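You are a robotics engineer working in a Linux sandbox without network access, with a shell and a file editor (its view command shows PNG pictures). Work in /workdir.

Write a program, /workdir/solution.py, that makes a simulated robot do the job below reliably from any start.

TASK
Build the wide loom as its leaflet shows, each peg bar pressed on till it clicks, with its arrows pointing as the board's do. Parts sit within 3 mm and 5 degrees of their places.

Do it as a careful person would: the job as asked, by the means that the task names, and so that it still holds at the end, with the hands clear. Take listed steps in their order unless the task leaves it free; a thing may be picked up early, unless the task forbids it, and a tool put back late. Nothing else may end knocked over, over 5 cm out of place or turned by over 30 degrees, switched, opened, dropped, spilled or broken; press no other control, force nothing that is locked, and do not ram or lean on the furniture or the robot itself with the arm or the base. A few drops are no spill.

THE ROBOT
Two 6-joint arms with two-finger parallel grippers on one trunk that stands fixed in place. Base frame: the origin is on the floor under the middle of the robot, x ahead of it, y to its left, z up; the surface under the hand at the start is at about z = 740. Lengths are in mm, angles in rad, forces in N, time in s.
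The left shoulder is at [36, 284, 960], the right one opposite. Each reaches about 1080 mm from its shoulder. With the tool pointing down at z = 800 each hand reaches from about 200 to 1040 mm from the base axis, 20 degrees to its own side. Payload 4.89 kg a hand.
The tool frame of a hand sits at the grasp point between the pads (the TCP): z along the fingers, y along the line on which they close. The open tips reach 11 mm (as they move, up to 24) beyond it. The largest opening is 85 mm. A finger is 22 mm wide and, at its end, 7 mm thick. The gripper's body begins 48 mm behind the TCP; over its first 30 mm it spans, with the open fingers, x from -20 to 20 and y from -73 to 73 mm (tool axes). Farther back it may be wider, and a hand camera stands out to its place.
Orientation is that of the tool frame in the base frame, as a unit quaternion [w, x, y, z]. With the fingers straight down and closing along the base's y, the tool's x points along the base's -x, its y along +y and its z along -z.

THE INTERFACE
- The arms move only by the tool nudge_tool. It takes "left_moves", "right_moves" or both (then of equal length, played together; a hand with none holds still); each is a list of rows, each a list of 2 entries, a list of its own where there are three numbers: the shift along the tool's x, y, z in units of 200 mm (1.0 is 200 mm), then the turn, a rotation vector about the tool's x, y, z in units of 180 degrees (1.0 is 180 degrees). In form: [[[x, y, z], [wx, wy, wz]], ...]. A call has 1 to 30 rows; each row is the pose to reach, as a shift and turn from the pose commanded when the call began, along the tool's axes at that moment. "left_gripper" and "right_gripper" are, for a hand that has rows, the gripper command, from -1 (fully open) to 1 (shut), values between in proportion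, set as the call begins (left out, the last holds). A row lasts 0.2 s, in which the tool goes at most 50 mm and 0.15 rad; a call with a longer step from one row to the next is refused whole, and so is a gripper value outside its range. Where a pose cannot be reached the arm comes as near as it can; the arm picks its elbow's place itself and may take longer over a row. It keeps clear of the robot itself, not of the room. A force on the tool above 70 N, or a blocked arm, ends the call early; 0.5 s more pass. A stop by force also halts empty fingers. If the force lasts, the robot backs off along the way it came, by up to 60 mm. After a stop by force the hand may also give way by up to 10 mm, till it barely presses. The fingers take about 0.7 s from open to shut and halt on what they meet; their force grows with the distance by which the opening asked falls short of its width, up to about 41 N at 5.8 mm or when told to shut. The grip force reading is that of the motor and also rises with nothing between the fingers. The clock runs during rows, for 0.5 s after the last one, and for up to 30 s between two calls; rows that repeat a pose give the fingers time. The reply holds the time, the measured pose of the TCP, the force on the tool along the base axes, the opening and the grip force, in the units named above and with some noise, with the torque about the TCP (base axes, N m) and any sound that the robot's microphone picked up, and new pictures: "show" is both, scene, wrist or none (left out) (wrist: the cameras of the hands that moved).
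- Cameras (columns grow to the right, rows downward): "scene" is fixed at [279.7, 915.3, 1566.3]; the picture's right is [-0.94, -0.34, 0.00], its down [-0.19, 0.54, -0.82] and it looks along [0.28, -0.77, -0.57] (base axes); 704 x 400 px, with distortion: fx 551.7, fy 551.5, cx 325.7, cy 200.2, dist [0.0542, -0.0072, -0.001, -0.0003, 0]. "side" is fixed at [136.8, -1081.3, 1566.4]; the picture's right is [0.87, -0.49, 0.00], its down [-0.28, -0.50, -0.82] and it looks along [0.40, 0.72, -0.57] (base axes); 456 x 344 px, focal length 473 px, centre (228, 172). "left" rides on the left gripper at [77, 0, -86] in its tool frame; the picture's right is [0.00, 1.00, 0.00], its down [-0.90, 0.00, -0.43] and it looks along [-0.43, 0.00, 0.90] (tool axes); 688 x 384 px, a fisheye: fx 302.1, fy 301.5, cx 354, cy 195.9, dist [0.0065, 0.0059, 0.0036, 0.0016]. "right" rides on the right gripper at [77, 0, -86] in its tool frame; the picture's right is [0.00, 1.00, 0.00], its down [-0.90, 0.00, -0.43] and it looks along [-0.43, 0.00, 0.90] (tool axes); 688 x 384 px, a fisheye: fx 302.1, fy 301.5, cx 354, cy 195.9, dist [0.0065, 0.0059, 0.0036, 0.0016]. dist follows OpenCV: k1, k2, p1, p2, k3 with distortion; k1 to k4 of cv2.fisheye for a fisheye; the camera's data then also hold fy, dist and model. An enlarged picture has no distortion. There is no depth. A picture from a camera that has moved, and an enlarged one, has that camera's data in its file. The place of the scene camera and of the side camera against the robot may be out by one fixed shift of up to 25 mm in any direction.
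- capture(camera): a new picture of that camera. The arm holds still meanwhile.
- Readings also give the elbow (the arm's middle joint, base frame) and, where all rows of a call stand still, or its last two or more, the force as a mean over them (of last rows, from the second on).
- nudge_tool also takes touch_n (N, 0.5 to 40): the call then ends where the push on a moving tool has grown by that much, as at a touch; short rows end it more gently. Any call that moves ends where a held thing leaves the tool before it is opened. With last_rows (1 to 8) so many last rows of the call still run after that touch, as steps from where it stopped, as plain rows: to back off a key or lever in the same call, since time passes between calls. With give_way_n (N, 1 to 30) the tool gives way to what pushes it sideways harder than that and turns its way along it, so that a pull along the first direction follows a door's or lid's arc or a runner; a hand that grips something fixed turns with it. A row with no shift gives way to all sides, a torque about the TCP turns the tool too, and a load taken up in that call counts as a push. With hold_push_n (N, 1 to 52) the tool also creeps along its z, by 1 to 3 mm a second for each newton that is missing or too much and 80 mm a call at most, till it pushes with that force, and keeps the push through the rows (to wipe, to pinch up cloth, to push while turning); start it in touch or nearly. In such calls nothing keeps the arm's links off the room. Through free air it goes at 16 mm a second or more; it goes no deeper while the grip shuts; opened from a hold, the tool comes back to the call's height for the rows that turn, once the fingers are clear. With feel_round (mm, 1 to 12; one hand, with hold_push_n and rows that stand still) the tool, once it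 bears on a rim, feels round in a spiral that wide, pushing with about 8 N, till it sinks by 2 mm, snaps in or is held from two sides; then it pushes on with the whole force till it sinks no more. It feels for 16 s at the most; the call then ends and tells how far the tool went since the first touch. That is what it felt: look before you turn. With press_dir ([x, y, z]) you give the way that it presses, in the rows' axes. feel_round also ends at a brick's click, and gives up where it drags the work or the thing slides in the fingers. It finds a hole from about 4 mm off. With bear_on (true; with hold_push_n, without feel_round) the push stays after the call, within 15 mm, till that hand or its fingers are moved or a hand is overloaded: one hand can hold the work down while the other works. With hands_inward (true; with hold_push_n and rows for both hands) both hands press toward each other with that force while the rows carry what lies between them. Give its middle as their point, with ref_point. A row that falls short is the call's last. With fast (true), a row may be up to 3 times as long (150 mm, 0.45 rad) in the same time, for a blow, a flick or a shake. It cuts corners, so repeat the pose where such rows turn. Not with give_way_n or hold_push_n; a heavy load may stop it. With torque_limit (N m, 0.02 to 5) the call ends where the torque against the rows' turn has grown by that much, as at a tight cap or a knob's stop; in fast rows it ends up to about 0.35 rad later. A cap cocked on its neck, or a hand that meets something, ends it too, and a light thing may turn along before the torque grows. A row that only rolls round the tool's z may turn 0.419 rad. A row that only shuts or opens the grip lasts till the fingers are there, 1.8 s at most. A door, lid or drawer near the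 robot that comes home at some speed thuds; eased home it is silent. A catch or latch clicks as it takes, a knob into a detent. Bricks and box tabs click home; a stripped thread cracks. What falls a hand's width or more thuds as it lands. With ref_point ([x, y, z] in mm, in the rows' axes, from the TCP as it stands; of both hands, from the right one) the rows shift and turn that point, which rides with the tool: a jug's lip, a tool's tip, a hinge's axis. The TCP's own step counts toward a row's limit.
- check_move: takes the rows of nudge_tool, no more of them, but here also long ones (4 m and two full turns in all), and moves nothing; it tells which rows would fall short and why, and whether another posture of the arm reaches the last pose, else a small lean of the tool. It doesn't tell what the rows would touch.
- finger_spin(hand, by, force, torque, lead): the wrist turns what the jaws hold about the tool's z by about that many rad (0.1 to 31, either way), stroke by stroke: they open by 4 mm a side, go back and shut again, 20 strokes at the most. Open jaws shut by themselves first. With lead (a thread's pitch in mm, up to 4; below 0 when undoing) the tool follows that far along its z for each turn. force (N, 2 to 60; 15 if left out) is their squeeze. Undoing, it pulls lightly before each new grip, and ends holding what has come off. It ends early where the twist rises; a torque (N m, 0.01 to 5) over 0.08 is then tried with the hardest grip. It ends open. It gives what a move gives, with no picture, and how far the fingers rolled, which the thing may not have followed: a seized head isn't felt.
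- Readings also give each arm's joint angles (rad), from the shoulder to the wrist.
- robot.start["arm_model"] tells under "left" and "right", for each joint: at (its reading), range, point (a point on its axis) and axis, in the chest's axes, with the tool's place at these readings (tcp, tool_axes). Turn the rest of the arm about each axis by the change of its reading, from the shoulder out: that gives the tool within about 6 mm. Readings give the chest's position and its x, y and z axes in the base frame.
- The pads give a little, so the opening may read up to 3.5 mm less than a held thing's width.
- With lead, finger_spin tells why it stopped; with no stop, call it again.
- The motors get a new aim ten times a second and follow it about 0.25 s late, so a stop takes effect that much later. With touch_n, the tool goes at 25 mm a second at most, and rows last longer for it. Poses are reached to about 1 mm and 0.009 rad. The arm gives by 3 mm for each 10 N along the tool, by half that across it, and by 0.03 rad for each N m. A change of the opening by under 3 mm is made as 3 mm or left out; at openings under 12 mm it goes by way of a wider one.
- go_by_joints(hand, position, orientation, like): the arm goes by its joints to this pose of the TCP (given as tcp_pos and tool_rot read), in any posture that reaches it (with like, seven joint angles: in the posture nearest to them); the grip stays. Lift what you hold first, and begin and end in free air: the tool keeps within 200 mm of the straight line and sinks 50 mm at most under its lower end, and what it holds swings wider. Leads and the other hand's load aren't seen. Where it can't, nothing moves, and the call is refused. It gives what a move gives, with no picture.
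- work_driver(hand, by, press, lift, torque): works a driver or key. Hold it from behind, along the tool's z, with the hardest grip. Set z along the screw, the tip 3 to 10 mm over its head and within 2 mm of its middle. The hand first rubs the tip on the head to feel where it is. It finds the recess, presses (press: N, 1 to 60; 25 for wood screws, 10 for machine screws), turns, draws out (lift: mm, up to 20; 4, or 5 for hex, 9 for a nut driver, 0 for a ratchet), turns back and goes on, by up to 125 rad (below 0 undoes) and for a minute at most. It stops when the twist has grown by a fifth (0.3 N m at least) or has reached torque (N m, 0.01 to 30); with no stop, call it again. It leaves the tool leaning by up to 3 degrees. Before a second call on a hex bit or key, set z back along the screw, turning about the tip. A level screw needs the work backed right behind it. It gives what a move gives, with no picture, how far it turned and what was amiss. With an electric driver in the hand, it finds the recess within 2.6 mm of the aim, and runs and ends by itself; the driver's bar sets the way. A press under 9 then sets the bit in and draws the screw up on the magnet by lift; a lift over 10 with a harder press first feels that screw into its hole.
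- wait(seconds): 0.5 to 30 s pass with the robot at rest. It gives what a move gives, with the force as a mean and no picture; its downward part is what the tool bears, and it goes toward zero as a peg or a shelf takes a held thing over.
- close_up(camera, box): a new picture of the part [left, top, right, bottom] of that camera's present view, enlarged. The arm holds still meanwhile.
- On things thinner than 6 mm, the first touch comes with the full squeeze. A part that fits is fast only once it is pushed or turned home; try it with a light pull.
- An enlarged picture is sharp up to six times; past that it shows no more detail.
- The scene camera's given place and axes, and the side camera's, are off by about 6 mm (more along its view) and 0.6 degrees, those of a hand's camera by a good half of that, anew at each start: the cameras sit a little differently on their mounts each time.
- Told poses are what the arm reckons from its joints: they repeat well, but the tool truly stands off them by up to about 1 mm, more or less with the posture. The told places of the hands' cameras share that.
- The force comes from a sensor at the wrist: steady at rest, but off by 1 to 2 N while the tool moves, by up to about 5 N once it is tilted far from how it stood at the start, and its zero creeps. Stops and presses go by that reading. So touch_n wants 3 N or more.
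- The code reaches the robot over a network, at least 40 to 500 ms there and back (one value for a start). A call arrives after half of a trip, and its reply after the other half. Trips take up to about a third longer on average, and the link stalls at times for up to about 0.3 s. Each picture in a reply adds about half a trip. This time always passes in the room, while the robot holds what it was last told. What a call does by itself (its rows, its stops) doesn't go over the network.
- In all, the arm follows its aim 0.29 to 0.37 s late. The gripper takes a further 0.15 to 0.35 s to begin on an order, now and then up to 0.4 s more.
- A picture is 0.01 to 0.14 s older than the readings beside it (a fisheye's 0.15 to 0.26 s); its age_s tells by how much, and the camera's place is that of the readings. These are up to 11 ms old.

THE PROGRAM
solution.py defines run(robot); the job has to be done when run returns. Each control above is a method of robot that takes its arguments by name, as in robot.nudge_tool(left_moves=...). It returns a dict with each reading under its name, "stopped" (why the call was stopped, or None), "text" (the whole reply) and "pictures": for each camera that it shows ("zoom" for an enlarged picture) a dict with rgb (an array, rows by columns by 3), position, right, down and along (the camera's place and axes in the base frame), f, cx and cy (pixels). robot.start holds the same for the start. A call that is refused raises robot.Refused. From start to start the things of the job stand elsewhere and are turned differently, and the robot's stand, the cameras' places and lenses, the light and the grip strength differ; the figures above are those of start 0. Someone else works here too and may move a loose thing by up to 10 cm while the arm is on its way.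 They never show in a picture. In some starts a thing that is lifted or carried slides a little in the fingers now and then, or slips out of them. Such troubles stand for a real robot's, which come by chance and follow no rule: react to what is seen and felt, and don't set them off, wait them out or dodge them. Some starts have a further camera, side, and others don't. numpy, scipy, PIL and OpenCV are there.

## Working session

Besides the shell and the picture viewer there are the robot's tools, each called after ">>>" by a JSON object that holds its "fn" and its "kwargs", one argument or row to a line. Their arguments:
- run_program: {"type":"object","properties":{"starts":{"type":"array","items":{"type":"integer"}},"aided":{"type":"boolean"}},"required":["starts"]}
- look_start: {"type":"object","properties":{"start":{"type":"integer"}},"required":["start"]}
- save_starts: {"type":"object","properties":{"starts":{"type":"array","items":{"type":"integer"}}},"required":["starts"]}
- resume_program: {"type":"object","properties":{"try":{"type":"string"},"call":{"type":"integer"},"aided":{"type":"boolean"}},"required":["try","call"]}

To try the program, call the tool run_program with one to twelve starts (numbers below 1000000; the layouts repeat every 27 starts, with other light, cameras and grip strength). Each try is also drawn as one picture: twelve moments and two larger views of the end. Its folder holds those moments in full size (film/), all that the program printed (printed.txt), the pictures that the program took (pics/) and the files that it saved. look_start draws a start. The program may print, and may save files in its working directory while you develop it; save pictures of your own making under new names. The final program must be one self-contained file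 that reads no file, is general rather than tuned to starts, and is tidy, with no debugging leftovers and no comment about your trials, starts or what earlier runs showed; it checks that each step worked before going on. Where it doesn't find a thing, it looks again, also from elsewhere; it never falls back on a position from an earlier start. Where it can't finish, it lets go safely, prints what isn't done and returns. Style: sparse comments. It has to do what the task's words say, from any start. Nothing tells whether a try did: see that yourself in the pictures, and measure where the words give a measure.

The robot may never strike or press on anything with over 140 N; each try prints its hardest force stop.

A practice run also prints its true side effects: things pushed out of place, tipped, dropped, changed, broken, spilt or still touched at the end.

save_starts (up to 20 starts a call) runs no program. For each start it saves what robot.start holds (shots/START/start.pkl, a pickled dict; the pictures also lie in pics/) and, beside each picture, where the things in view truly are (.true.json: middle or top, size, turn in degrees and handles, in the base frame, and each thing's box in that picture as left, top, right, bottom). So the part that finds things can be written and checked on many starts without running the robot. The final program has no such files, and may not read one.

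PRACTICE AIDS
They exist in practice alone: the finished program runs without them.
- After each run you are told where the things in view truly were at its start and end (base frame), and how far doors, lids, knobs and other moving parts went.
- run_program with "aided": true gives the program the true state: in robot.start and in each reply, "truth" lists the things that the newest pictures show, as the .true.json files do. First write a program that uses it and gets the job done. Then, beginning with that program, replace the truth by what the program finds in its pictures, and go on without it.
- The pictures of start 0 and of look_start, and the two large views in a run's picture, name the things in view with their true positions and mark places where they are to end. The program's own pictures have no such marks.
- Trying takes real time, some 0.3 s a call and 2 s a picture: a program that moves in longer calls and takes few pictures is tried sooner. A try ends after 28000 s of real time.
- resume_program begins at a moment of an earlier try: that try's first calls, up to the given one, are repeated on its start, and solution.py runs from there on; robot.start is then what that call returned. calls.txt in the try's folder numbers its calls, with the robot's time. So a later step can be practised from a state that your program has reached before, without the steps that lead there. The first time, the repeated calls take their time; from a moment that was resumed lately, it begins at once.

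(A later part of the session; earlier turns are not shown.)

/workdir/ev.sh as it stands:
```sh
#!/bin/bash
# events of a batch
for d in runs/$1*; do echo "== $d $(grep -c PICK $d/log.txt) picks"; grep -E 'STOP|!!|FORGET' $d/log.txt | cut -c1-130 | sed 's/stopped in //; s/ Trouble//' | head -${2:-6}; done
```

>>> {"fn": "run_program", "kwargs": {
  "starts": [41,42,44,45,46,47,48,49,50,51,52,53]
}}

```text
start 41: the program ran to its end; ended at 1490 s after 710 calls; force stops 0; side effects: none; picture: runs/025_start41/film.png
truly, at the start (base frame, mm): loom board middle [569.0, -21.0, 755.0], turned -89.0 degrees; stud rail middle [694.0, -132.0, 748.0], turned -2.0 degrees; stud rail middle [709.0, 64.0, 748.0], turned -4.0 degrees; stud rail middle [750.0, -111.0, 748.0], turned -8.0 degrees; stud rail middle [748.0, 84.0, 748.0], turned 0.0 degrees; pink peg bar middle [521.0, -316.0, 748.0], turned 63.0 degrees; pink peg bar middle [789.0, 281.0, 748.0], turned -119.0 degrees; teal peg bar middle [383.0, -166.0, 748.0], turned -162.0 degrees; teal peg bar middle [599.0, 238.0, 748.0], turned 48.0 degrees; yellow peg bar middle [752.0, -249.0, 748.0], turned 84.0 degrees; yellow peg bar middle [514.0, 337.0, 748.0], turned 85.0 degrees; teal peg bar middle [533.0, -194.0, 748.0], turned -19.0 degrees; teal peg bar middle [696.0, 216.0, 753.0], turned -115.0 degrees; pink peg bar middle [375.0, 93.0, 748.0], turned 59.0 degrees; pink peg bar middle [379.0, -46.0, 748.0], turned -62.0 degrees; small gear middle [616.0, -405.0, 768.0], turned -90.0 degrees
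truly, at the end (base frame, mm): loom board middle [569.0, -21.0, 755.0], turned -89.0 degrees; stud rail middle [572.0, -95.0, 768.0], turned 91.0 degrees; stud rail middle [571.0, 54.0, 768.0], turned 91.0 degrees; stud rail middle [572.0, -45.0, 768.0], turned -89.0 degrees; stud rail middle [571.0, 5.0, 768.0], turned 91.0 degrees; pink peg bar middle [524.0, -66.0, 785.0], turned -89.0 degrees; pink peg bar middle [523.0, 34.0, 785.0], turned -89.0 degrees; teal peg bar middle [596.0, -75.0, 785.0], turned -89.0 degrees; teal peg bar middle [547.0, 24.0, 785.0], turned -89.0 degrees; yellow peg bar middle [572.0, -66.0, 785.0], turned -90.0 degrees; yellow peg bar middle [571.0, 34.0, 785.0], turned -89.0 degrees; teal peg bar middle [548.0, -76.0, 785.0], turned -90.0 degrees; teal peg bar middle [595.0, 25.0, 785.0], turned -90.0 degrees; pink peg bar middle [619.0, 35.0, 785.0], turned -90.0 degrees; pink peg bar middle [620.0, -65.0, 785.0], turned -89.0 degrees; large gear middle [516.0, -455.0, 767.0], turned -90.0 degrees
fitted 14 []

start 42: the program ran to its end; ended at 1321 s after 576 calls; force stops 0; side effects: none; picture: runs/025_start42/film.png
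truly, at the start (base frame, mm): loom board middle [795.0, -1.0, 755.0], turned -90.0 degrees; stud rail middle [910.0, -95.0, 748.0], turned 3.0 degrees; stud rail middle [951.0, 78.0, 748.0], turned -11.0 degrees; stud rail middle [961.0, -95.0, 748.0], turned 0.0 degrees; stud rail middle [933.0, 247.0, 748.0], turned -174.0 degrees; pink peg bar middle [637.0, -158.0, 748.0], turned 93.0 degrees; pink peg bar middle [661.0, 331.0, 748.0], turned 110.0 degrees; teal peg bar middle [528.0, -218.0, 748.0], turned -23.0 degrees; teal peg bar middle [583.0, 195.0, 748.0], turned 29.0 degrees; yellow peg bar middle [881.0, -223.0, 748.0], turned 176.0 degrees; yellow peg bar middle [800.0, 210.0, 748.0], turned -90.0 degrees; teal peg bar middle [715.0, -271.0, 748.0], turned 97.0 degrees; teal peg bar middle [857.0, 318.0, 748.0], turned -103.0 degrees; pink peg bar middle [616.0, 25.0, 748.0], turned -69.0 degrees; pink peg bar middle [611.0, -60.0, 748.0], turned -179.0 degrees; large gear middle [716.0, -455.0, 767.0], turned -90.0 degrees
truly, at the end (base frame, mm): loom board middle [796.0, -1.0, 755.0], turned -90.0 degrees; stud rail middle [798.0, -76.0, 768.0], turned -90.0 degrees; stud rail middle [798.0, 24.0, 768.0], turned 90.0 degrees; stud rail middle [798.0, -26.0, 768.0], turned -90.0 degrees; stud rail middle [798.0, 74.0, 768.0], turned -90.0 degrees; pink peg bar middle [846.0, -46.0, 785.0], turned -91.0 degrees; pink peg bar middle [750.0, -46.0, 785.0], turned -90.0 degrees; teal peg bar middle [774.0, -56.0, 785.0], turned -90.0 degrees; teal peg bar middle [822.0, -56.0, 785.0], turned -90.0 degrees; yellow peg bar middle [798.0, -46.0, 785.0], turned -90.0 degrees; yellow peg bar middle [798.0, 54.0, 785.0], turned -90.0 degrees; teal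 peg bar middle [822.0, 44.0, 785.0], turned -90.0 degrees; teal peg bar middle [774.0, 44.0, 785.0], turned -90.0 degrees; pink peg bar middle [750.0, 54.0, 785.0], turned -90.0 degrees; pink peg bar middle [846.0, 54.0, 785.0], turned -90.0 degrees; large gear middle [716.0, -455.0, 767.0], turned -90.0 degrees
fitted 14 []

start 44: the program ran to its end; ended at 1409 s after 589 calls; force stops 0; side effects: none; picture: runs/025_start44/film.png
truly, at the start (base frame, mm): loom board middle [559.0, -71.0, 755.0], turned 167.0 degrees; stud rail middle [780.0, -125.0, 748.0], turned -7.0 degrees; stud rail middle [596.0, 87.0, 748.0], turned 72.0 degrees; stud rail middle [842.0, -187.0, 748.0], turned 4.0 degrees; stud rail middle [846.0, 89.0, 748.0], turned 179.0 degrees; pink peg bar middle [474.0, -297.0, 748.0], turned 124.0 degrees; pink peg bar middle [651.0, 170.0, 748.0], turned 150.0 degrees; teal peg bar middle [911.0, -300.0, 748.0], turned -12.0 degrees; teal peg bar middle [483.0, 179.0, 748.0], turned 12.0 degrees; yellow peg bar middle [727.0, -103.0, 748.0], turned 90.0 degrees; yellow peg bar middle [769.0, 26.0, 748.0], turned -22.0 degrees; teal peg bar middle [684.0, -318.0, 748.0], turned 7.0 degrees; teal peg bar middle [749.0, 281.0, 748.0], turned -120.0 degrees; pink peg bar middle [439.0, 246.0, 748.0], turned 15.0 degrees; pink peg bar middle [624.0, -241.0, 748.0], turned 140.0 degrees; small gear middle [716.0, -455.0, 768.0], turned -90.0 degrees
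truly, at the end (base frame, mm): loom board middle [559.0, -71.0, 755.0], turned 167.0 degrees; stud rail middle [534.0, -68.0, 768.0], turned -13.0 degrees; stud rail middle [485.0, -57.0, 768.0], turned 167.0 degrees; stud rail middle [583.0, -79.0, 768.0], turned 167.0 degrees; stud rail middle [631.0, -90.0, 768.0], turned -13.0 degrees; pink peg bar middle [601.0, -132.0, 785.0], turned 168.0 degrees; pink peg bar middle [525.0, -17.0, 785.0], turned 168.0 degrees; teal peg bar middle [607.0, -60.0, 785.0], turned 168.0 degrees; teal peg bar middle [597.0, -107.0, 785.0], turned 167.0 degrees; yellow peg bar middle [514.0, -63.0, 785.0], turned 168.0 degrees; yellow peg bar middle [612.0, -85.0, 785.0], turned 168.0 degrees; teal peg bar middle [499.0, -85.0, 785.0], turned 167.0 degrees; teal peg bar middle [510.0, -38.0, 785.0], turned 168.0 degrees; pink peg bar middle [622.0, -38.0, 785.0], turned 167.0 degrees; pink peg bar middle [504.0, -110.0, 785.0], turned 167.0 degrees; large gear middle [616.0, -505.0, 767.0], turned -90.0 degrees
fitted 14 []

start 45: the program ran to its end; ended at 1484 s after 659 calls; force stops 0; side effects: none; picture: runs/025_start45/film.png
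truly, at the start (base frame, mm): loom board middle [778.0, -50.0, 755.0], turned -90.0 degrees; stud rail middle [904.0, -14.0, 748.0], turned -169.0 degrees; stud rail middle [711.0, 236.0, 748.0], turned 168.0 degrees; stud rail middle [959.0, -135.0, 748.0], turned -3.0 degrees; stud rail middle [969.0, 88.0, 748.0], turned 0.0 degrees; pink peg bar middle [765.0, -228.0, 748.0], turned -12.0 degrees; pink peg bar middle [595.0, 260.0, 748.0], turned 106.0 degrees; teal peg bar middle [475.0, -239.0, 748.0], turned -53.0 degrees; teal peg bar middle [492.0, -14.0, 748.0], turned -141.0 degrees; yellow peg bar middle [935.0, -261.0, 748.0], turned 153.0 degrees; yellow peg bar middle [807.0, 218.0, 748.0], turned -88.0 degrees; teal peg bar middle [888.0, -355.0, 748.0], turned 51.0 degrees; teal peg bar middle [924.0, 244.0, 748.0], turned -83.0 degrees; pink peg bar middle [699.0, 100.0, 748.0], turned 179.0 degrees; pink peg bar middle [606.0, -215.0, 748.0], turned -34.0 degrees; large gear middle [716.0, -505.0, 767.0], turned -90.0 degrees
truly, at the end (base frame, mm): loom board middle [778.0, -50.0, 755.0], turned -90.0 degrees; stud rail middle [781.0, -25.0, 768.0], turned -90.0 degrees; stud rail middle [781.0, 25.0, 768.0], turned -90.0 degrees; stud rail middle [781.0, -125.0, 768.0], turned -90.0 degrees; stud rail middle [781.0, -75.0, 768.0], turned -90.0 degrees; pink peg bar middle [829.0, -95.0, 785.0], turned -90.0 degrees; pink peg bar middle [829.0, 5.0, 785.0], turned -89.0 degrees; teal peg bar middle [757.0, -105.0, 785.0], turned -90.0 degrees; teal peg bar middle [805.0, -5.0, 785.0], turned -90.0 degrees; yellow peg bar middle [781.0, -95.0, 785.0], turned -90.0 degrees; yellow peg bar middle [781.0, 5.0, 785.0], turned -90.0 degrees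; teal peg bar middle [805.0, -105.0, 785.0], turned -90.0 degrees; teal peg bar middle [757.0, -5.0, 785.0], turned -90.0 degrees; pink peg bar middle [733.0, 5.0, 785.0], turned -89.0 degrees; pink peg bar middle [733.0, -95.0, 785.0], turned -90.0 degrees; large gear middle [716.0, -505.0, 767.0], turned -90.0 degrees
fitted 14 []

start 46: the program ran to its end; ended at 1493 s after 656 calls; force stops 0; side effects: none; picture: runs/025_start46/film.png
truly, at the start (base frame, mm): loom board middle [662.0, -51.0, 755.0], turned 12.0 degrees; stud rail middle [852.0, -39.0, 748.0], turned -8.0 degrees; stud rail middle [852.0, 164.0, 748.0], turned 13.0 degrees; stud rail middle [901.0, -137.0, 748.0], turned -1.0 degrees; stud rail middle [901.0, 92.0, 748.0], turned 1.0 degrees; pink peg bar middle [873.0, -300.0, 748.0], turned -90.0 degrees; pink peg bar middle [709.0, 168.0, 748.0], turned -93.0 degrees; teal peg bar middle [623.0, -348.0, 748.0], turned -71.0 degrees; teal peg bar middle [553.0, 208.0, 748.0], turned -63.0 degrees; yellow peg bar middle [722.0, -243.0, 748.0], turned -163.0 degrees; yellow peg bar middle [821.0, 338.0, 748.0], turned 25.0 degrees; teal peg bar middle [773.0, -329.0, 748.0], turned 177.0 degrees; teal peg bar middle [768.0, 259.0, 748.0], turned 17.0 degrees; pink peg bar middle [537.0, 118.0, 748.0], turned -174.0 degrees; pink peg bar middle [542.0, -267.0, 748.0], turned 84.0 degrees; large gear middle [666.0, -455.0, 767.0], turned -90.0 degrees
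truly, at the end (base frame, mm): loom board middle [663.0, -51.0, 755.0], turned 12.0 degrees; stud rail middle [589.0, -65.0, 768.0], turned -167.0 degrees; stud rail middle [735.0, -33.0, 768.0], turned -168.0 degrees; stud rail middle [638.0, -54.0, 768.0], turned -167.0 degrees; stud rail middle [687.0, -44.0, 768.0], turned -168.0 degrees; pink peg bar middle [619.0, -108.0, 785.0], turned 13.0 degrees; pink peg bar middle [598.0, -14.0, 785.0], turned 12.0 degrees; teal peg bar middle [721.0, -61.0, 785.0], turned 12.0 degrees; teal peg bar middle [711.0, -14.0, 785.0], turned 12.0 degrees; yellow peg bar middle [608.0, -61.0, 785.0], turned 13.0 degrees; yellow peg bar middle [706.0, -39.0, 785.0], turned 12.0 degrees; teal peg bar middle [623.0, -82.0, 785.0], turned 13.0 degrees; teal peg bar middle [613.0, -35.0, 785.0], turned 13.0 degrees; pink peg bar middle [696.0, 8.0, 785.0], turned 13.0 degrees; pink peg bar middle [716.0, -86.0, 785.0], turned 13.0 degrees; large gear middle [666.0, -455.0, 767.0], turned -90.0 degrees
fitted 14 []

start 47: the program ran to its end; ended at 1597 s after 679 calls; force stops 0; side effects: none; picture: runs/025_start47/film.png
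truly, at the start (base frame, mm): loom board middle [612.0, -40.0, 755.0], turned 87.0 degrees; stud rail middle [988.0, -239.0, 748.0], turned 20.0 degrees; stud rail middle [960.0, -3.0, 748.0], turned 6.0 degrees; stud rail middle [856.0, -193.0, 748.0], turned -89.0 degrees; stud rail middle [1007.0, 80.0, 748.0], turned 3.0 degrees; pink peg bar middle [890.0, 2.0, 748.0], turned 126.0 degrees; pink peg bar middle [882.0, 139.0, 748.0], turned -108.0 degrees; teal peg bar middle [607.0, -276.0, 748.0], turned -13.0 degrees; teal peg bar middle [605.0, 190.0, 748.0], turned 95.0 degrees; yellow peg bar middle [902.0, -376.0, 748.0], turned -38.0 degrees; yellow peg bar middle [948.0, 238.0, 748.0], turned -176.0 degrees; teal peg bar middle [818.0, -117.0, 748.0], turned -154.0 degrees; teal peg bar middle [763.0, 16.0, 748.0], turned 117.0 degrees; pink peg bar middle [743.0, 214.0, 748.0], turned 92.0 degrees; pink peg bar middle [790.0, -306.0, 748.0], turned 118.0 degrees; large gear middle [766.0, -505.0, 767.0], turned -90.0 degrees
truly, at the end (base frame, mm): loom board middle [612.0, -40.0, 755.0], turned 87.0 degrees; stud rail middle [609.0, -65.0, 768.0], turned 87.0 degrees; stud rail middle [614.0, 35.0, 768.0], turned 87.0 degrees; stud rail middle [606.0, -115.0, 768.0], turned -93.0 degrees; stud rail middle [611.0, -15.0, 768.0], turned 87.0 degrees; pink peg bar middle [660.0, 2.0, 785.0], turned 87.0 degrees; pink peg bar middle [564.0, 7.0, 785.0], turned 88.0 degrees; teal peg bar middle [584.0, -84.0, 785.0], turned 87.0 degrees; teal peg bar middle [637.0, 14.0, 785.0], turned 88.0 degrees; yellow peg bar middle [607.0, -95.0, 785.0], turned 87.0 degrees; yellow peg bar middle [612.0, 5.0, 785.0], turned 87.0 degrees; teal peg bar middle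 [632.0, -86.0, 785.0], turned 87.0 degrees; teal peg bar middle [589.0, 16.0, 785.0], turned 87.0 degrees; pink peg bar middle [559.0, -93.0, 785.0], turned 87.0 degrees; pink peg bar middle [655.0, -98.0, 785.0], turned 87.0 degrees; large gear middle [766.0, -505.0, 767.0], turned -90.0 degrees
fitted 14 []

start 48: the program ran to its end; ended at 1439 s after 557 calls; force stops 0; side effects: none; picture: runs/025_start48/film.png
truly, at the start (base frame, mm): loom board middle [679.0, -50.0, 755.0], turned -90.0 degrees; stud rail middle [508.0, 55.0, 748.0], turned -175.0 degrees; stud rail middle [804.0, 42.0, 748.0], turned -1.0 degrees; stud rail middle [858.0, -155.0, 748.0], turned -2.0 degrees; stud rail middle [854.0, 202.0, 748.0], turned 172.0 degrees; pink peg bar middle [697.0, -306.0, 753.0], turned -98.0 degrees; pink peg bar middle [622.0, 152.0, 748.0], turned -163.0 degrees; teal peg bar middle [433.0, -296.0, 748.0], turned 81.0 degrees; teal peg bar middle [542.0, -124.0, 748.0], turned -87.0 degrees; yellow peg bar middle [806.0, -97.0, 748.0], turned 81.0 degrees; yellow peg bar middle [731.0, 307.0, 748.0], turned 7.0 degrees; teal peg bar middle [846.0, -354.0, 748.0], turned 36.0 degrees; teal peg bar middle [744.0, 190.0, 753.0], turned -103.0 degrees; pink peg bar middle [505.0, 234.0, 748.0], turned 112.0 degrees; pink peg bar middle [577.0, -327.0, 748.0], turned 127.0 degrees; small gear middle [716.0, -455.0, 768.0], turned -90.0 degrees
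truly, at the end (base frame, mm): loom board middle [679.0, -50.0, 755.0], turned -90.0 degrees; stud rail middle [681.0, 25.0, 768.0], turned -90.0 degrees; stud rail middle [681.0, -25.0, 768.0], turned 90.0 degrees; stud rail middle [681.0, -125.0, 768.0], turned -90.0 degrees; stud rail middle [681.0, -75.0, 768.0], turned -90.0 degrees; pink peg bar middle [633.0, -95.0, 785.0], turned -90.0 degrees; pink peg bar middle [633.0, 5.0, 785.0], turned -90.0 degrees; teal peg bar middle [705.0, -5.0, 785.0], turned -90.0 degrees; teal peg bar middle [705.0, -105.0, 785.0], turned -90.0 degrees; yellow peg bar middle [681.0, -95.0, 785.0], turned -90.0 degrees; yellow peg bar middle [681.0, 5.0, 785.0], turned -90.0 degrees; teal peg bar middle [657.0, -105.0, 785.0], turned -90.0 degrees; teal peg bar middle [657.0, -5.0, 785.0], turned -90.0 degrees; pink peg bar middle [729.0, 5.0, 785.0], turned -90.0 degrees; pink peg bar middle [729.0, -95.0, 785.0], turned -90.0 degrees; large gear middle [616.0, -505.0, 767.0], turned -90.0 degrees
fitted 14 []

start 49: the program ran to its end; ended at 1326 s after 585 calls; force stops 0; side effects: none; picture: runs/025_start49/film.png
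truly, at the start (base frame, mm): loom board middle [733.0, -97.0, 755.0], turned -89.0 degrees; stud rail middle [555.0, -192.0, 748.0], turned 73.0 degrees; stud rail middle [853.0, -20.0, 748.0], turned 3.0 degrees; stud rail middle [886.0, -193.0, 748.0], turned 5.0 degrees; stud rail middle [909.0, -16.0, 748.0], turned 11.0 degrees; pink peg bar middle [874.0, -319.0, 748.0], turned 159.0 degrees; pink peg bar middle [759.0, 134.0, 748.0], turned 130.0 degrees; teal peg bar middle [578.0, -287.0, 748.0], turned -177.0 degrees; teal peg bar middle [515.0, -94.0, 748.0], turned -165.0 degrees; yellow peg bar middle [785.0, -295.0, 753.0], turned 90.0 degrees; yellow peg bar middle [566.0, 179.0, 748.0], turned -144.0 degrees; teal peg bar middle [895.0, -384.0, 748.0], turned 10.0 degrees; teal peg bar middle [867.0, 187.0, 748.0], turned -177.0 degrees; pink peg bar middle [544.0, -3.0, 748.0], turned -45.0 degrees; pink peg bar middle [738.0, -414.0, 748.0], turned 159.0 degrees; large gear middle [666.0, -555.0, 767.0], turned -90.0 degrees
truly, at the end (base frame, mm): loom board middle [733.0, -97.0, 755.0], turned -89.0 degrees; stud rail middle [737.0, -172.0, 768.0], turned 91.0 degrees; stud rail middle [735.0, -72.0, 768.0], turned -88.0 degrees; stud rail middle [736.0, -122.0, 768.0], turned -89.0 degrees; stud rail middle [733.0, -22.0, 768.0], turned 92.0 degrees; pink peg bar middle [688.0, -143.0, 785.0], turned -89.0 degrees; pink peg bar middle [782.0, -41.0, 785.0], turned -88.0 degrees; teal peg bar middle [713.0, -153.0, 785.0], turned -89.0 degrees; teal peg bar middle [710.0, -53.0, 785.0], turned -88.0 degrees; yellow peg bar middle [734.0, -42.0, 785.0], turned -89.0 degrees; yellow peg bar middle [736.0, -142.0, 785.0], turned -88.0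 degrees; teal peg bar middle [761.0, -151.0, 785.0], turned -89.0 degrees; teal peg bar middle [758.0, -51.0, 785.0], turned -89.0 degrees; pink peg bar middle [784.0, -141.0, 785.0], turned -89.0 degrees; pink peg bar middle [686.0, -43.0, 785.0], turned -88.0 degrees; large gear middle [666.0, -555.0, 767.0], turned -90.0 degrees
fitted 14 []

start 50: the program ran to its end; ended at 1426 s after 621 calls; force stops 0; side effects: none; picture: runs/025_start50/film.png
truly, at the start (base frame, mm): loom board middle [518.0, -97.0, 755.0], turned -20.0 degrees; stud rail middle [765.0, -169.0, 748.0], turned -97.0 degrees; stud rail middle [863.0, 43.0, 748.0], turned -3.0 degrees; stud rail middle [891.0, -146.0, 748.0], turned -6.0 degrees; stud rail middle [901.0, 42.0, 748.0], turned 1.0 degrees; pink peg bar middle [571.0, -359.0, 748.0], turned 90.0 degrees; pink peg bar middle [758.0, 146.0, 748.0], turned 69.0 degrees; teal peg bar middle [716.0, -379.0, 748.0], turned 25.0 degrees; teal peg bar middle [916.0, 255.0, 748.0], turned 138.0 degrees; yellow peg bar middle [770.0, 36.0, 748.0], turned 154.0 degrees; yellow peg bar middle [751.0, -92.0, 748.0], turned -48.0 degrees; teal peg bar middle [847.0, -343.0, 748.0], turned 67.0 degrees; teal peg bar middle [789.0, 275.0, 748.0], turned -137.0 degrees; pink peg bar middle [587.0, 98.0, 748.0], turned -169.0 degrees; pink peg bar middle [774.0, -233.0, 748.0], turned -168.0 degrees; small gear middle [766.0, -455.0, 768.0], turned -90.0 degrees
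truly, at the end (base frame, mm): loom board middle [518.0, -97.0, 755.0], turned -20.0 degrees; stud rail middle [542.0, -103.0, 768.0], turned 160.0 degrees; stud rail middle [448.0, -69.0, 768.0], turned 160.0 degrees; stud rail middle [589.0, -120.0, 768.0], turned 160.0 degrees; stud rail middle [495.0, -86.0, 768.0], turned -20.0 degrees; pink peg bar middle [577.0, -65.0, 785.0], turned -20.0 degrees; pink peg bar middle [451.0, -121.0, 785.0], turned -20.0 degrees; teal peg bar middle [579.0, -91.0, 785.0], turned -20.0 degrees; teal peg bar middle [468.0, -102.0, 785.0], turned -20.0 degrees; yellow peg bar middle [467.0, -76.0, 785.0], turned -20.0 degrees; yellow peg bar middle [561.0, -110.0, 785.0], turned -20.0 degrees; teal peg bar middle [562.0, -136.0, 785.0], turned -20.0 degrees; teal peg bar middle [485.0, -57.0, 785.0], turned -21.0 degrees; pink peg bar middle [483.0, -31.0, 785.0], turned -21.0 degrees; pink peg bar middle [545.0, -155.0, 785.0], turned -20.0 degrees; large gear middle [666.0, -505.0, 767.0], turned -90.0 degrees
fitted 14 []

start 51: the program ran to its end; ended at 1406 s after 562 calls; force stops 0; side effects: none; picture: runs/025_start51/film.png
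truly, at the start (base frame, mm): loom board middle [728.0, -50.0, 755.0], turned -90.0 degrees; stud rail middle [736.0, -235.0, 748.0], turned 86.0 degrees; stud rail middle [854.0, 63.0, 748.0], turned -1.0 degrees; stud rail middle [870.0, -165.0, 748.0], turned -24.0 degrees; stud rail middle [907.0, 60.0, 748.0], turned 0.0 degrees; pink peg bar middle [616.0, -362.0, 748.0], turned 176.0 degrees; pink peg bar middle [512.0, -80.0, 748.0], turned -140.0 degrees; teal peg bar middle [526.0, -181.0, 748.0], turned -41.0 degrees; teal peg bar middle [622.0, 157.0, 748.0], turned -147.0 degrees; yellow peg bar middle [958.0, -315.0, 748.0], turned 129.0 degrees; yellow peg bar middle [766.0, 124.0, 748.0], turned 5.0 degrees; teal peg bar middle [796.0, -366.0, 748.0], turned -106.0 degrees; teal peg bar middle [547.0, 53.0, 748.0], turned 131.0 degrees; pink peg bar middle [687.0, 311.0, 748.0], turned 55.0 degrees; pink peg bar middle [642.0, -299.0, 748.0], turned -165.0 degrees; small gear middle [766.0, -455.0, 768.0], turned -90.0 degrees
truly, at the end (base frame, mm): loom board middle [728.0, -50.0, 755.0], turned -90.0 degrees; stud rail middle [731.0, -125.0, 768.0], turned 90.0 degrees; stud rail middle [731.0, 25.0, 768.0], turned 90.0 degrees; stud rail middle [731.0, -75.0, 768.0], turned -90.0 degrees; stud rail middle [731.0, -25.0, 768.0], turned 90.0 degrees; pink peg bar middle [683.0, 5.0, 785.0], turned -90.0 degrees; pink peg bar middle [779.0, -95.0, 785.0], turned -90.0 degrees; teal peg bar middle [707.0, -105.0, 785.0], turned -91.0 degrees; teal peg bar middle [707.0, -5.0, 785.0], turned -90.0 degrees; yellow peg bar middle [731.0, -95.0, 785.0], turned -90.0 degrees; yellow peg bar middle [731.0, 5.0, 785.0], turned -90.0 degrees;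 teal peg bar middle [755.0, -105.0, 785.0], turned -90.0 degrees; teal peg bar middle [755.0, -5.0, 785.0], turned -91.0 degrees; pink peg bar middle [779.0, 5.0, 785.0], turned -90.0 degrees; pink peg bar middle [683.0, -95.0, 785.0], turned -91.0 degrees; large gear middle [666.0, -505.0, 767.0], turned -90.0 degrees
fitted 14 []

start 52: the program ran to its end; ended at 1492 s after 658 calls; force stops 0; side effects: none; picture: runs/025_start52/film.png
truly, at the start (base frame, mm): loom board middle [679.0, 50.0, 755.0], turned -90.0 degrees; stud rail middle [794.0, -38.0, 748.0], turned 3.0 degrees; stud rail middle [798.0, 207.0, 748.0], turned 9.0 degrees; stud rail middle [857.0, 1.0, 748.0], turned -10.0 degrees; stud rail middle [862.0, 184.0, 748.0], turned 2.0 degrees; pink peg bar middle [392.0, -125.0, 748.0], turned -28.0 degrees; pink peg bar middle [674.0, 313.0, 748.0], turned -94.0 degrees; teal peg bar middle [453.0, 34.0, 748.0], turned -135.0 degrees; teal peg bar middle [485.0, 172.0, 748.0], turned 138.0 degrees; yellow peg bar middle [692.0, -166.0, 748.0], turned -10.0 degrees; yellow peg bar middle [513.0, 322.0, 748.0], turned 131.0 degrees; teal peg bar middle [796.0, -275.0, 748.0], turned 77.0 degrees; teal peg bar middle [776.0, 342.0, 748.0], turned -173.0 degrees; pink peg bar middle [534.0, 42.0, 748.0], turned -90.0 degrees; pink peg bar middle [547.0, -281.0, 748.0], turned -173.0 degrees; small gear middle [716.0, -355.0, 768.0], turned -90.0 degrees
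truly, at the end (base frame, mm): loom board middle [678.0, 50.0, 755.0], turned -90.0 degrees; stud rail middle [681.0, -25.0, 768.0], turned -90.0 degrees; stud rail middle [681.0, 125.0, 768.0], turned 90.0 degrees; stud rail middle [681.0, 25.0, 768.0], turned -90.0 degrees; stud rail middle [681.0, 75.0, 768.0], turned 90.0 degrees; pink peg bar middle [729.0, 5.0, 785.0], turned -90.0 degrees; pink peg bar middle [633.0, 105.0, 785.0], turned -90.0 degrees; teal peg bar middle [705.0, 95.0, 785.0], turned -90.0 degrees; teal peg bar middle [657.0, -5.0, 785.0], turned -90.0 degrees; yellow peg bar middle [681.0, 5.0, 785.0], turned -90.0 degrees; yellow peg bar middle [681.0, 105.0, 785.0], turned -90.0 degrees; teal peg bar middle [705.0, -5.0, 785.0], turned -90.0 degrees; teal peg bar middle [657.0, 95.0, 785.0], turned -89.0 degrees; pink peg bar middle [729.0, 105.0, 785.0], turned -90.0 degrees; pink peg bar middle [633.0, 5.0, 785.0], turned -90.0 degrees; large gear middle [616.0, -405.0, 767.0], turned -90.0 degrees
fitted 14 []

start 53: the program ran to its end; ended at 1174 s after 544 calls; force stops 0; side effects: none; picture: runs/025_start53/film.png
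truly, at the start (base frame, mm): loom board middle [508.0, 120.0, 755.0], turned -18.0 degrees; stud rail middle [788.0, 67.0, 748.0], turned 165.0 degrees; stud rail middle [773.0, 358.0, 748.0], turned 7.0 degrees; stud rail middle [846.0, -96.0, 748.0], turned -176.0 degrees; stud rail middle [831.0, 252.0, 748.0], turned 3.0 degrees; pink peg bar middle [628.0, -216.0, 748.0], turned 122.0 degrees; pink peg bar middle [670.0, 324.0, 748.0], turned 137.0 degrees; teal peg bar middle [459.0, -196.0, 748.0], turned 3.0 degrees; teal peg bar middle [571.0, 380.0, 748.0], turned 88.0 degrees; yellow peg bar middle [797.0, -241.0, 748.0], turned -146.0 degrees; yellow peg bar middle [757.0, 210.0, 748.0], turned -138.0 degrees; teal peg bar middle [784.0, -117.0, 753.0], turned -71.0 degrees; teal peg bar middle [722.0, 101.0, 748.0], turned -102.0 degrees; pink peg bar middle [460.0, 337.0, 748.0], turned -96.0 degrees; pink peg bar middle [501.0, -71.0, 748.0], turned -6.0 degrees; large gear middle [616.0, -355.0, 767.0], turned -90.0 degrees
truly, at the end (base frame, mm): loom board middle [508.0, 120.0, 755.0], turned -18.0 degrees; stud rail middle [533.0, 115.0, 768.0], turned 162.0 degrees; stud rail middle [580.0, 99.0, 768.0], turned 162.0 degrees; stud rail middle [438.0, 146.0, 768.0], turned 162.0 degrees; stud rail middle [485.0, 130.0, 768.0], turned -18.0 degrees; pink peg bar middle [472.0, 185.0, 785.0], turned -19.0 degrees; pink peg bar middle [567.0, 154.0, 785.0], turned -19.0 degrees; teal peg bar middle [459.0, 114.0, 785.0], turned -18.0 degrees; teal peg bar middle [474.0, 159.0, 785.0], turned -18.0 degrees; yellow peg bar middle [552.0, 108.0, 785.0], turned -18.0 degrees; yellow peg bar middle [457.0, 140.0, 785.0], turned -18.0 degrees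; teal peg bar middle [554.0, 82.0, 785.0], turned -18.0 degrees; teal peg bar middle [569.0, 128.0, 785.0], turned -19.0 degrees; pink peg bar middle [442.0, 94.0, 785.0], turned -18.0 degrees; pink peg bar middle [537.0, 63.0, 785.0], turned -18.0 degrees; large gear middle [616.0, -355.0, 767.0], turned -90.0 degrees
fitted 14 []
```

```bash
cd /workdir; ./ev.sh 025 8; ls runs/025_start41 | grep -v pkl; cat runs/025_start41/printed.txt | head
```

```text
== runs/025_start41 35 picks
 282.5 #140 !! sight a part has slid in the fingers
 576.4 #281 !! sight a part has slid in the fingers
 786.4 #378    STOP row 5 (right hand): the held thing left the tool; [ 624. -157.  848.]
 788.1 #378 !! install the part left the fingers
 893.7 #427    STOP row 6 (right hand): the held thing left the tool; [ 611. -128.  848.]
 895.7 #427 !! install the part left the fingers
 944.3 #454 !! sight a part has slid in the fingers
1022.8 #495    STOP row 19 (right hand): the held thing left the tool [400. -60. 877.]
== runs/025_start42 27 picks
 626.2 #275 FORGET teal@528,-218 y-23 r90 m1.64
 626.2 #275 !! pick a part does not lie as it was seen
== runs/025_start44 26 picks
 847.2 #363 FORGET teal@685,-318 y6 r90 m1.81
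 847.2 #363 !! pick a part does not lie as it was seen
== runs/025_start45 30 picks
 253.6 #114 FORGET rail@969,89 y-89 r-0 m1.60
 253.6 #114 !! pick a part does not lie as it was seen
 280.4 #124 FORGET rail@971,89 y90 r127 m4.00
 344.9 #148 FORGET rail@555,120 y120 r90 m0.00
== runs/025_start46 31 picks
  91.6 #38 FORGET rail@853,-39 y-98 r0 m1.87
  91.6 #38 !! pick a part does not lie as it was seen
 612.9 #267    STOP row 5 (right hand): the held thing left the tool; [ 610. -335.  845.]
 614.9 #267 !! put_down the part left the fingers
 696.6 #302 !! sight a part has slid in the fingers
1084.2 #476    STOP row 5 (left hand): the held thing left the tool;  [546. 134. 840.]
1086.0 #476 !! put_down the part left the fingers
== runs/025_start47 33 picks
 342.7 #150 FORGET rail@660,325 y0 r0 m0.00
 658.8 #281    STOP row 12 (right hand): the held thing left the tool [ 628. -156.  849.]
 661.7 #281 !! install the part left the fingers
1045.8 #450    STOP row 6 (left hand): the held thing left the tool;  [636. 191. 856.]
1047.8 #450 !! put_down the part left the fingers
1149.7 #493    STOP row 9 (right hand): the held thing left the tool; [ 749. -284.  863.]
1152.4 #493 !! put_down the part left the fingers
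1374.9 #585    STOP row 9 (left hand): the held thing left the tool;  [636. 111. 851.]
== runs/025_start48 24 picks
 555.3 #212 !! sight a part has slid in the fingers
== runs/025_start49 26 picks
  88.1 #38 FORGET rail@554,-191 y-17 r-0 m1.99
  88.1 #38 !! pick a part does not lie as it was seen
 996.7 #444    STOP row 22 (right hand): the held thing left the tool [ 499. -142.  841.]
1001.8 #444 !! put_down the part left the fingers
1205.1 #533    STOP row 5 (right hand): the held thing left the tool; [ 817. -277.  846.]
1207.3 #533 !! put_down the part left the fingers
== runs/025_start50 27 picks
== runs/025_start51 26 picks
== runs/025_start52 32 picks
 252.6 #114 FORGET rail@857,0 y-100 r0 m1.96
 252.6 #114 !! pick a part does not lie as it was seen
 338.6 #152    STOP row 14 (right hand): the held thing left the tool [ 641. -176.  841.]
 342.0 #152 !! put_down the part left the fingers
 766.5 #335 !! sight a part has slid in the fingers
1422.5 #626 !! sight a part has slid in the fingers
== runs/025_start53 25 picks
calls.txt
film
film.png
log.txt
pics
printed.txt
solution.py
fitted 14 []
```

```bash
cd /workdir; cat dev/t_s.py dev/st.py dev/show.py dev/ed.py
```

```text
import sys,os,pickle,types,glob,time
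os.chdir('/workdir'); os.makedirs('/tmp/w',exist_ok=True)
src=''.join(open(f).read() for f in sorted(glob.glob('dev/p[1-9]_*.py')))+open('dev/dbg.py').read()
os.chdir('/tmp/w'); exec(compile(src,'sol','exec'),globals()); os.chdir('/workdir')
print=_print
def state(run,n):
    k=int(run.split('start')[1])%27
    start=pickle.load(open('/workdir/shots/%d/start.pkl'%k,'rb'))
    robot=types.SimpleNamespace(start=start,Refused=KeyError)
    j=Job.__new__(Job); j.__dict__.update(load_state('/workdir/runs/'+run,n,robot,dict(start))); _S['job']=j; return j
import re,sys,glob,numpy as np
A={'rail':[],'bar':[]};B=[];tries=[];H={'rail':[],'bar':[]};press=[]
for f in sorted(sum((glob.glob('/workdir/runs/%s*/log.txt'%a) for a in sys.argv[1:]),[])):
    for blk in re.split(r'\n(?=\s*[\d.]+ #\d+ (?:INSTALL|PICK|PUT|look))',open(f).read()):
        if 'INSTALL' not in blk.split('\n')[0]: continue
        k='rail' if 'INSTALL rail' in blk else 'bar'
        fits=[(m[0],[float(x) for x in m[1].replace('|','').split()],float(m[2]),int(m[3])) for m in re.findall(r'fit (\w+) \((.*)\) ([\d.]+) (\d+)',blk)]
        h=[x for x in fits if x[0] not in('board','loom')]; b=[x for x in fits if x[0] in('board','loom')]
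        if h: A[k].append(h[0][1]+[h[0][2]])
        if h and (np.abs(h[0][1][:3]).max()>2 or np.abs(h[0][1][4:]).max()>1.7 or h[0][2]<.85): print(f[14:26],blk.split()[1],k,h[0])
        B+=[x[3] for x in b]
        fe=re.findall(r'feel 7 -> \w+ \[(.*)\]',blk.split('   press')[0])
        if fe: H[k].append(float(fe[-1].split()[2])-5)
        if len(fe)>1: print(f[14:26],blk.split()[1],k,'tries',[x.split()[2] for x in fe])
for k in A: a=np.array(A[k]); print(k,len(a),np.median(a,0).round(2),(1.48*np.median(np.abs(a-np.median(a,0)),0)).round(2),'height',np.percentile(H[k],[0,5,50,95,100]).round(1))
print('board points',np.percentile(B,[0,5,25,50]))
import sys,pickle,glob,cv2,numpy as np
sys.path.insert(0,'/workdir'); from mont import mont
def rgb(run,n):
    d=pickle.load(open(glob.glob('/workdir/runs/%s*/v%04d.pkl'%(run,n))[0],'rb')); im=cv2.imdecode(d["jpg"],1)[:,:,::-1].copy()
    cv2.putText(im,'%s #%d'%(run,n),(5,20),0,0.6,(0,0,255),2); return im
if __name__=='__main__':
    cols,w=int(sys.argv[1]),int(sys.argv[2]); ims=[]
    for a in sys.argv[3:]:
        if a.isdigit(): ims.append(rgb(run,int(a)))
        else: run=a.rstrip(':')
    mont(ims,'/workdir/pics/a.png',cols,w)
def sub(f,a,b,n=1):
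    f='/workdir/dev/'+f; s=open(f).read(); assert s.count(a)>=1,(f,a); open(f,'w').write(s.replace(a,b) if n==0 else s.replace(a,b,n))
def between(f,a,b,new):
    f='/workdir/dev/'+f; s=open(f).read(); i=s.index(a); j=s.index(b,i) if b else len(s); open(f,'w').write(s[:i]+new+s[j:])
```

```bash
cd /workdir; for r in 42:275 44:363 45:114 46:38 49:38 52:114; do s=${r%:*}; n=${r#*:}; echo "== $s"; grep -B4 -A6 "#$n FORGET" runs/025_start$s/log.txt | cut -c1-150; done; python3 dev/show.py 3 520 025_start42: 275 025_start44: 363 025_start45: 114 025_start46: 38 025_start49: 38 025_start52: 114
```

```text
== 42
 626.2 #275    fit teal (0.0 0.0 0.0 | 0.0 0.0 0.0) 0.00 412
 626.2 #275    fit teal (0.0 0.0 0.0 | 0.0 0.0 0.0) 0.00 450
 626.2 #275    fit teal (0.0 0.0 0.0 | 0.0 0.0 0.0) 0.00 409
 626.2 #275    fit teal (0.0 0.0 0.0 | 0.0 0.0 0.0) 0.00 453
 626.2 #275 FORGET teal@528,-218 y-23 r90 m1.64
 626.2 #275 !! pick Trouble a part does not lie as it was seen
 626.2 #275 PRINT Trying again: a part does not lie as it was seen
 630.4 #277 look [ 528. -218.] right [536 -229 900 lean 0] loose 7 miss {}
 635.9 #279 look [ 528. -218.] right [516 -223 899 lean 0] loose 7 miss {}
 641.0 #281 look [ 528. -218.] right [526 -205 900 lean 0] loose 7 miss {}
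 641.0 #281 PICK right teal@546,-126 y-16 r90 m1.67 use 1 cost 58 [531 -138 761 lean 30]
== 44
 847.2 #363    fit teal (-3.4 0.0 1.0 | -0.0 -1.0 0.0) 0.04 311
 847.2 #363    fit teal (-4.5 1.2 5.1 | -0.0 6.3 -1.5) 0.03 291
 847.2 #363    fit teal (3.5 -0.0 1.8 | 0.0 -0.1 0.0) 0.03 307
 847.2 #363    fit teal (4.2 -1.1 4.6 | -0.0 -5.7 -1.3) 0.03 290
 847.2 #363 FORGET teal@685,-318 y6 r90 m1.81
 847.2 #363 !! pick Trouble a part does not lie as it was seen
 847.2 #363 PRINT Trying again: a part does not lie as it was seen
 855.4 #366 look [ 685. -318.] right [690 -330 900 lean 0] loose 5 miss {}
 860.6 #368 look [ 685. -318.] right [673 -320 900 lean 0] loose 5 miss {}
 865.6 #370 look [ 685. -318.] right [685 -305 900 lean 0] loose 5 miss {}
 865.6 #370 PICK right teal@770,-294 y7 r90 m1.52 use 1 cost 66 [781 -308 761 lean 30]
== 45
 232.1 #106 PRINT Fitted part 3 of 14 (rail)
 244.2 #110 look [969.  89.] left [940 100 866 lean 12] loose 11 miss {}
 244.2 #110 PICK left rail@969,89 y-89 r-0 m1.60 use 2 cost 161 [966 95 771 lean 31]
 253.6 #114    fit rail (1.2 1.7 -0.0 | 0.0 -0.0 -0.3) 0.55 308
 253.6 #114 FORGET rail@969,89 y-89 r-0 m1.60
 253.6 #114 !! pick Trouble a part does not lie as it was seen
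 253.6 #114 PRINT Trying again: a part does not lie as it was seen
 263.1 #118 look [969.  89.] left [936 88 897 lean 12] loose 10 miss {'rail': 1}
 268.0 #120 look [969.  89.] left [926 104 893 lean 12] loose 10 miss {'rail': 1}
 272.9 #122 look [969.  89.] left [945 112 897 lean 12] loose 10 miss {'rail': 1}
 272.9 #122 LOCATE rail rail@971,89 y90 r127 m0.78 z6 pitch -0 2.8s
== 46
  66.1 #31 survey board (662.2 -48.1 740.0 | -0.0 -0.0 12.6) missing {} mounts ['(3.0 -1.0 -2.1 | 0.3 0.2 -0.5)', '(-0.2 -2.5 -3.3 | 0.3 -0.2 -0.2)']
  81.8 #34 look [854. -39.] right [851 -41 871 lean 0] loose 14 miss {}
  81.8 #34 PICK right rail@853,-39 y-98 r0 m1.87 use 0 cost 25 [853 -39 766 lean 0]
  91.6 #38    fit rail (0.2 1.8 -0.0 | -0.0 0.0 1.1) 0.25 315
  91.6 #38 FORGET rail@853,-39 y-98 r0 m1.87
  91.6 #38 !! pick Trouble a part does not lie as it was seen
  91.6 #38 PRINT Trying again: a part does not lie as it was seen
 102.6 #42 look [853. -39.] right [860 -50 900 lean 0] loose 13 miss {'rail': 1}
 107.5 #44 look [853. -39.] right [842 -45 900 lean 0] loose 14 miss {}
 112.2 #46 look [853. -39.] right [850 -26 900 lean 0] loose 14 miss {}
 112.2 #46 PICK left rail@852,165 y-76 r-0 m1.23 use 0 cost 27 [852 165 766 lean 0]
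== 49
  66.2 #31 survey board (735.1 -97.2 740.2 | 0.0 0.0 -88.7) missing {} mounts ['(-1.7 -0.4 -2.2 | -0.2 0.1 0.0)', '(-0.2 -0.5 2.7 | -0.4 0.2 -0.2)']
  80.0 #34 look [ 554. -191.] right [550 -192 870 lean 0] loose 14 miss {}
  80.0 #34 PICK right rail@554,-191 y-17 r-0 m1.99 use 0 cost 21 [554 -191 766 lean 0]
  88.1 #38    fit rail (1.0 -0.3 -0.0 | 0.0 -0.0 0.2) 0.13 315
  88.1 #38 FORGET rail@554,-191 y-17 r-0 m1.99
  88.1 #38 !! pick Trouble a part does not lie as it was seen
  88.1 #38 PRINT Trying again: a part does not lie as it was seen
  96.3 #42 look [ 554. -191.] right [562 -202 900 lean 0] loose 13 miss {'rail': 1}
 101.3 #44 look [ 554. -191.] right [542 -197 900 lean 0] loose 13 miss {'rail': 1}
 106.2 #46 look [ 554. -191.] right [551 -179 900 lean 0] loose 14 miss {}
 106.2 #46 PICK right rail@469,-239 y-16 r-0 m1.60 use 0 cost 22 [469 -239 766 lean 0]
== 52
 231.9 #106 PRINT Fitted part 3 of 14 (rail)
 244.0 #110 look [857.   2.] left [853 5 870 lean 0] loose 11 miss {}
 244.0 #110 PICK left rail@857,0 y-100 r0 m1.96 use 0 cost 31 [857 0 766 lean 0]
 252.6 #114    fit rail (-0.1 -1.2 -0.0 | 0.0 0.0 -0.4) 0.32 315
 252.6 #114 FORGET rail@857,0 y-100 r0 m1.96
 252.6 #114 !! pick Trouble a part does not lie as it was seen
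 252.6 #114 PRINT Trying again: a part does not lie as it was seen
 261.9 #118 look [857.   0.] left [823 4 897 lean 12] loose 10 miss {'rail': 1}
 267.1 #120 look [857.   0.] left [846 6 900 lean 0] loose 11 miss {}
 272.2 #122 look [857.   0.] left [836 27 897 lean 12] loose 11 miss {}
 272.2 #122 PICK right rail@823,-46 y-100 r0 m1.68 use 0 cost 24 [823 -46 766 lean 0]
```

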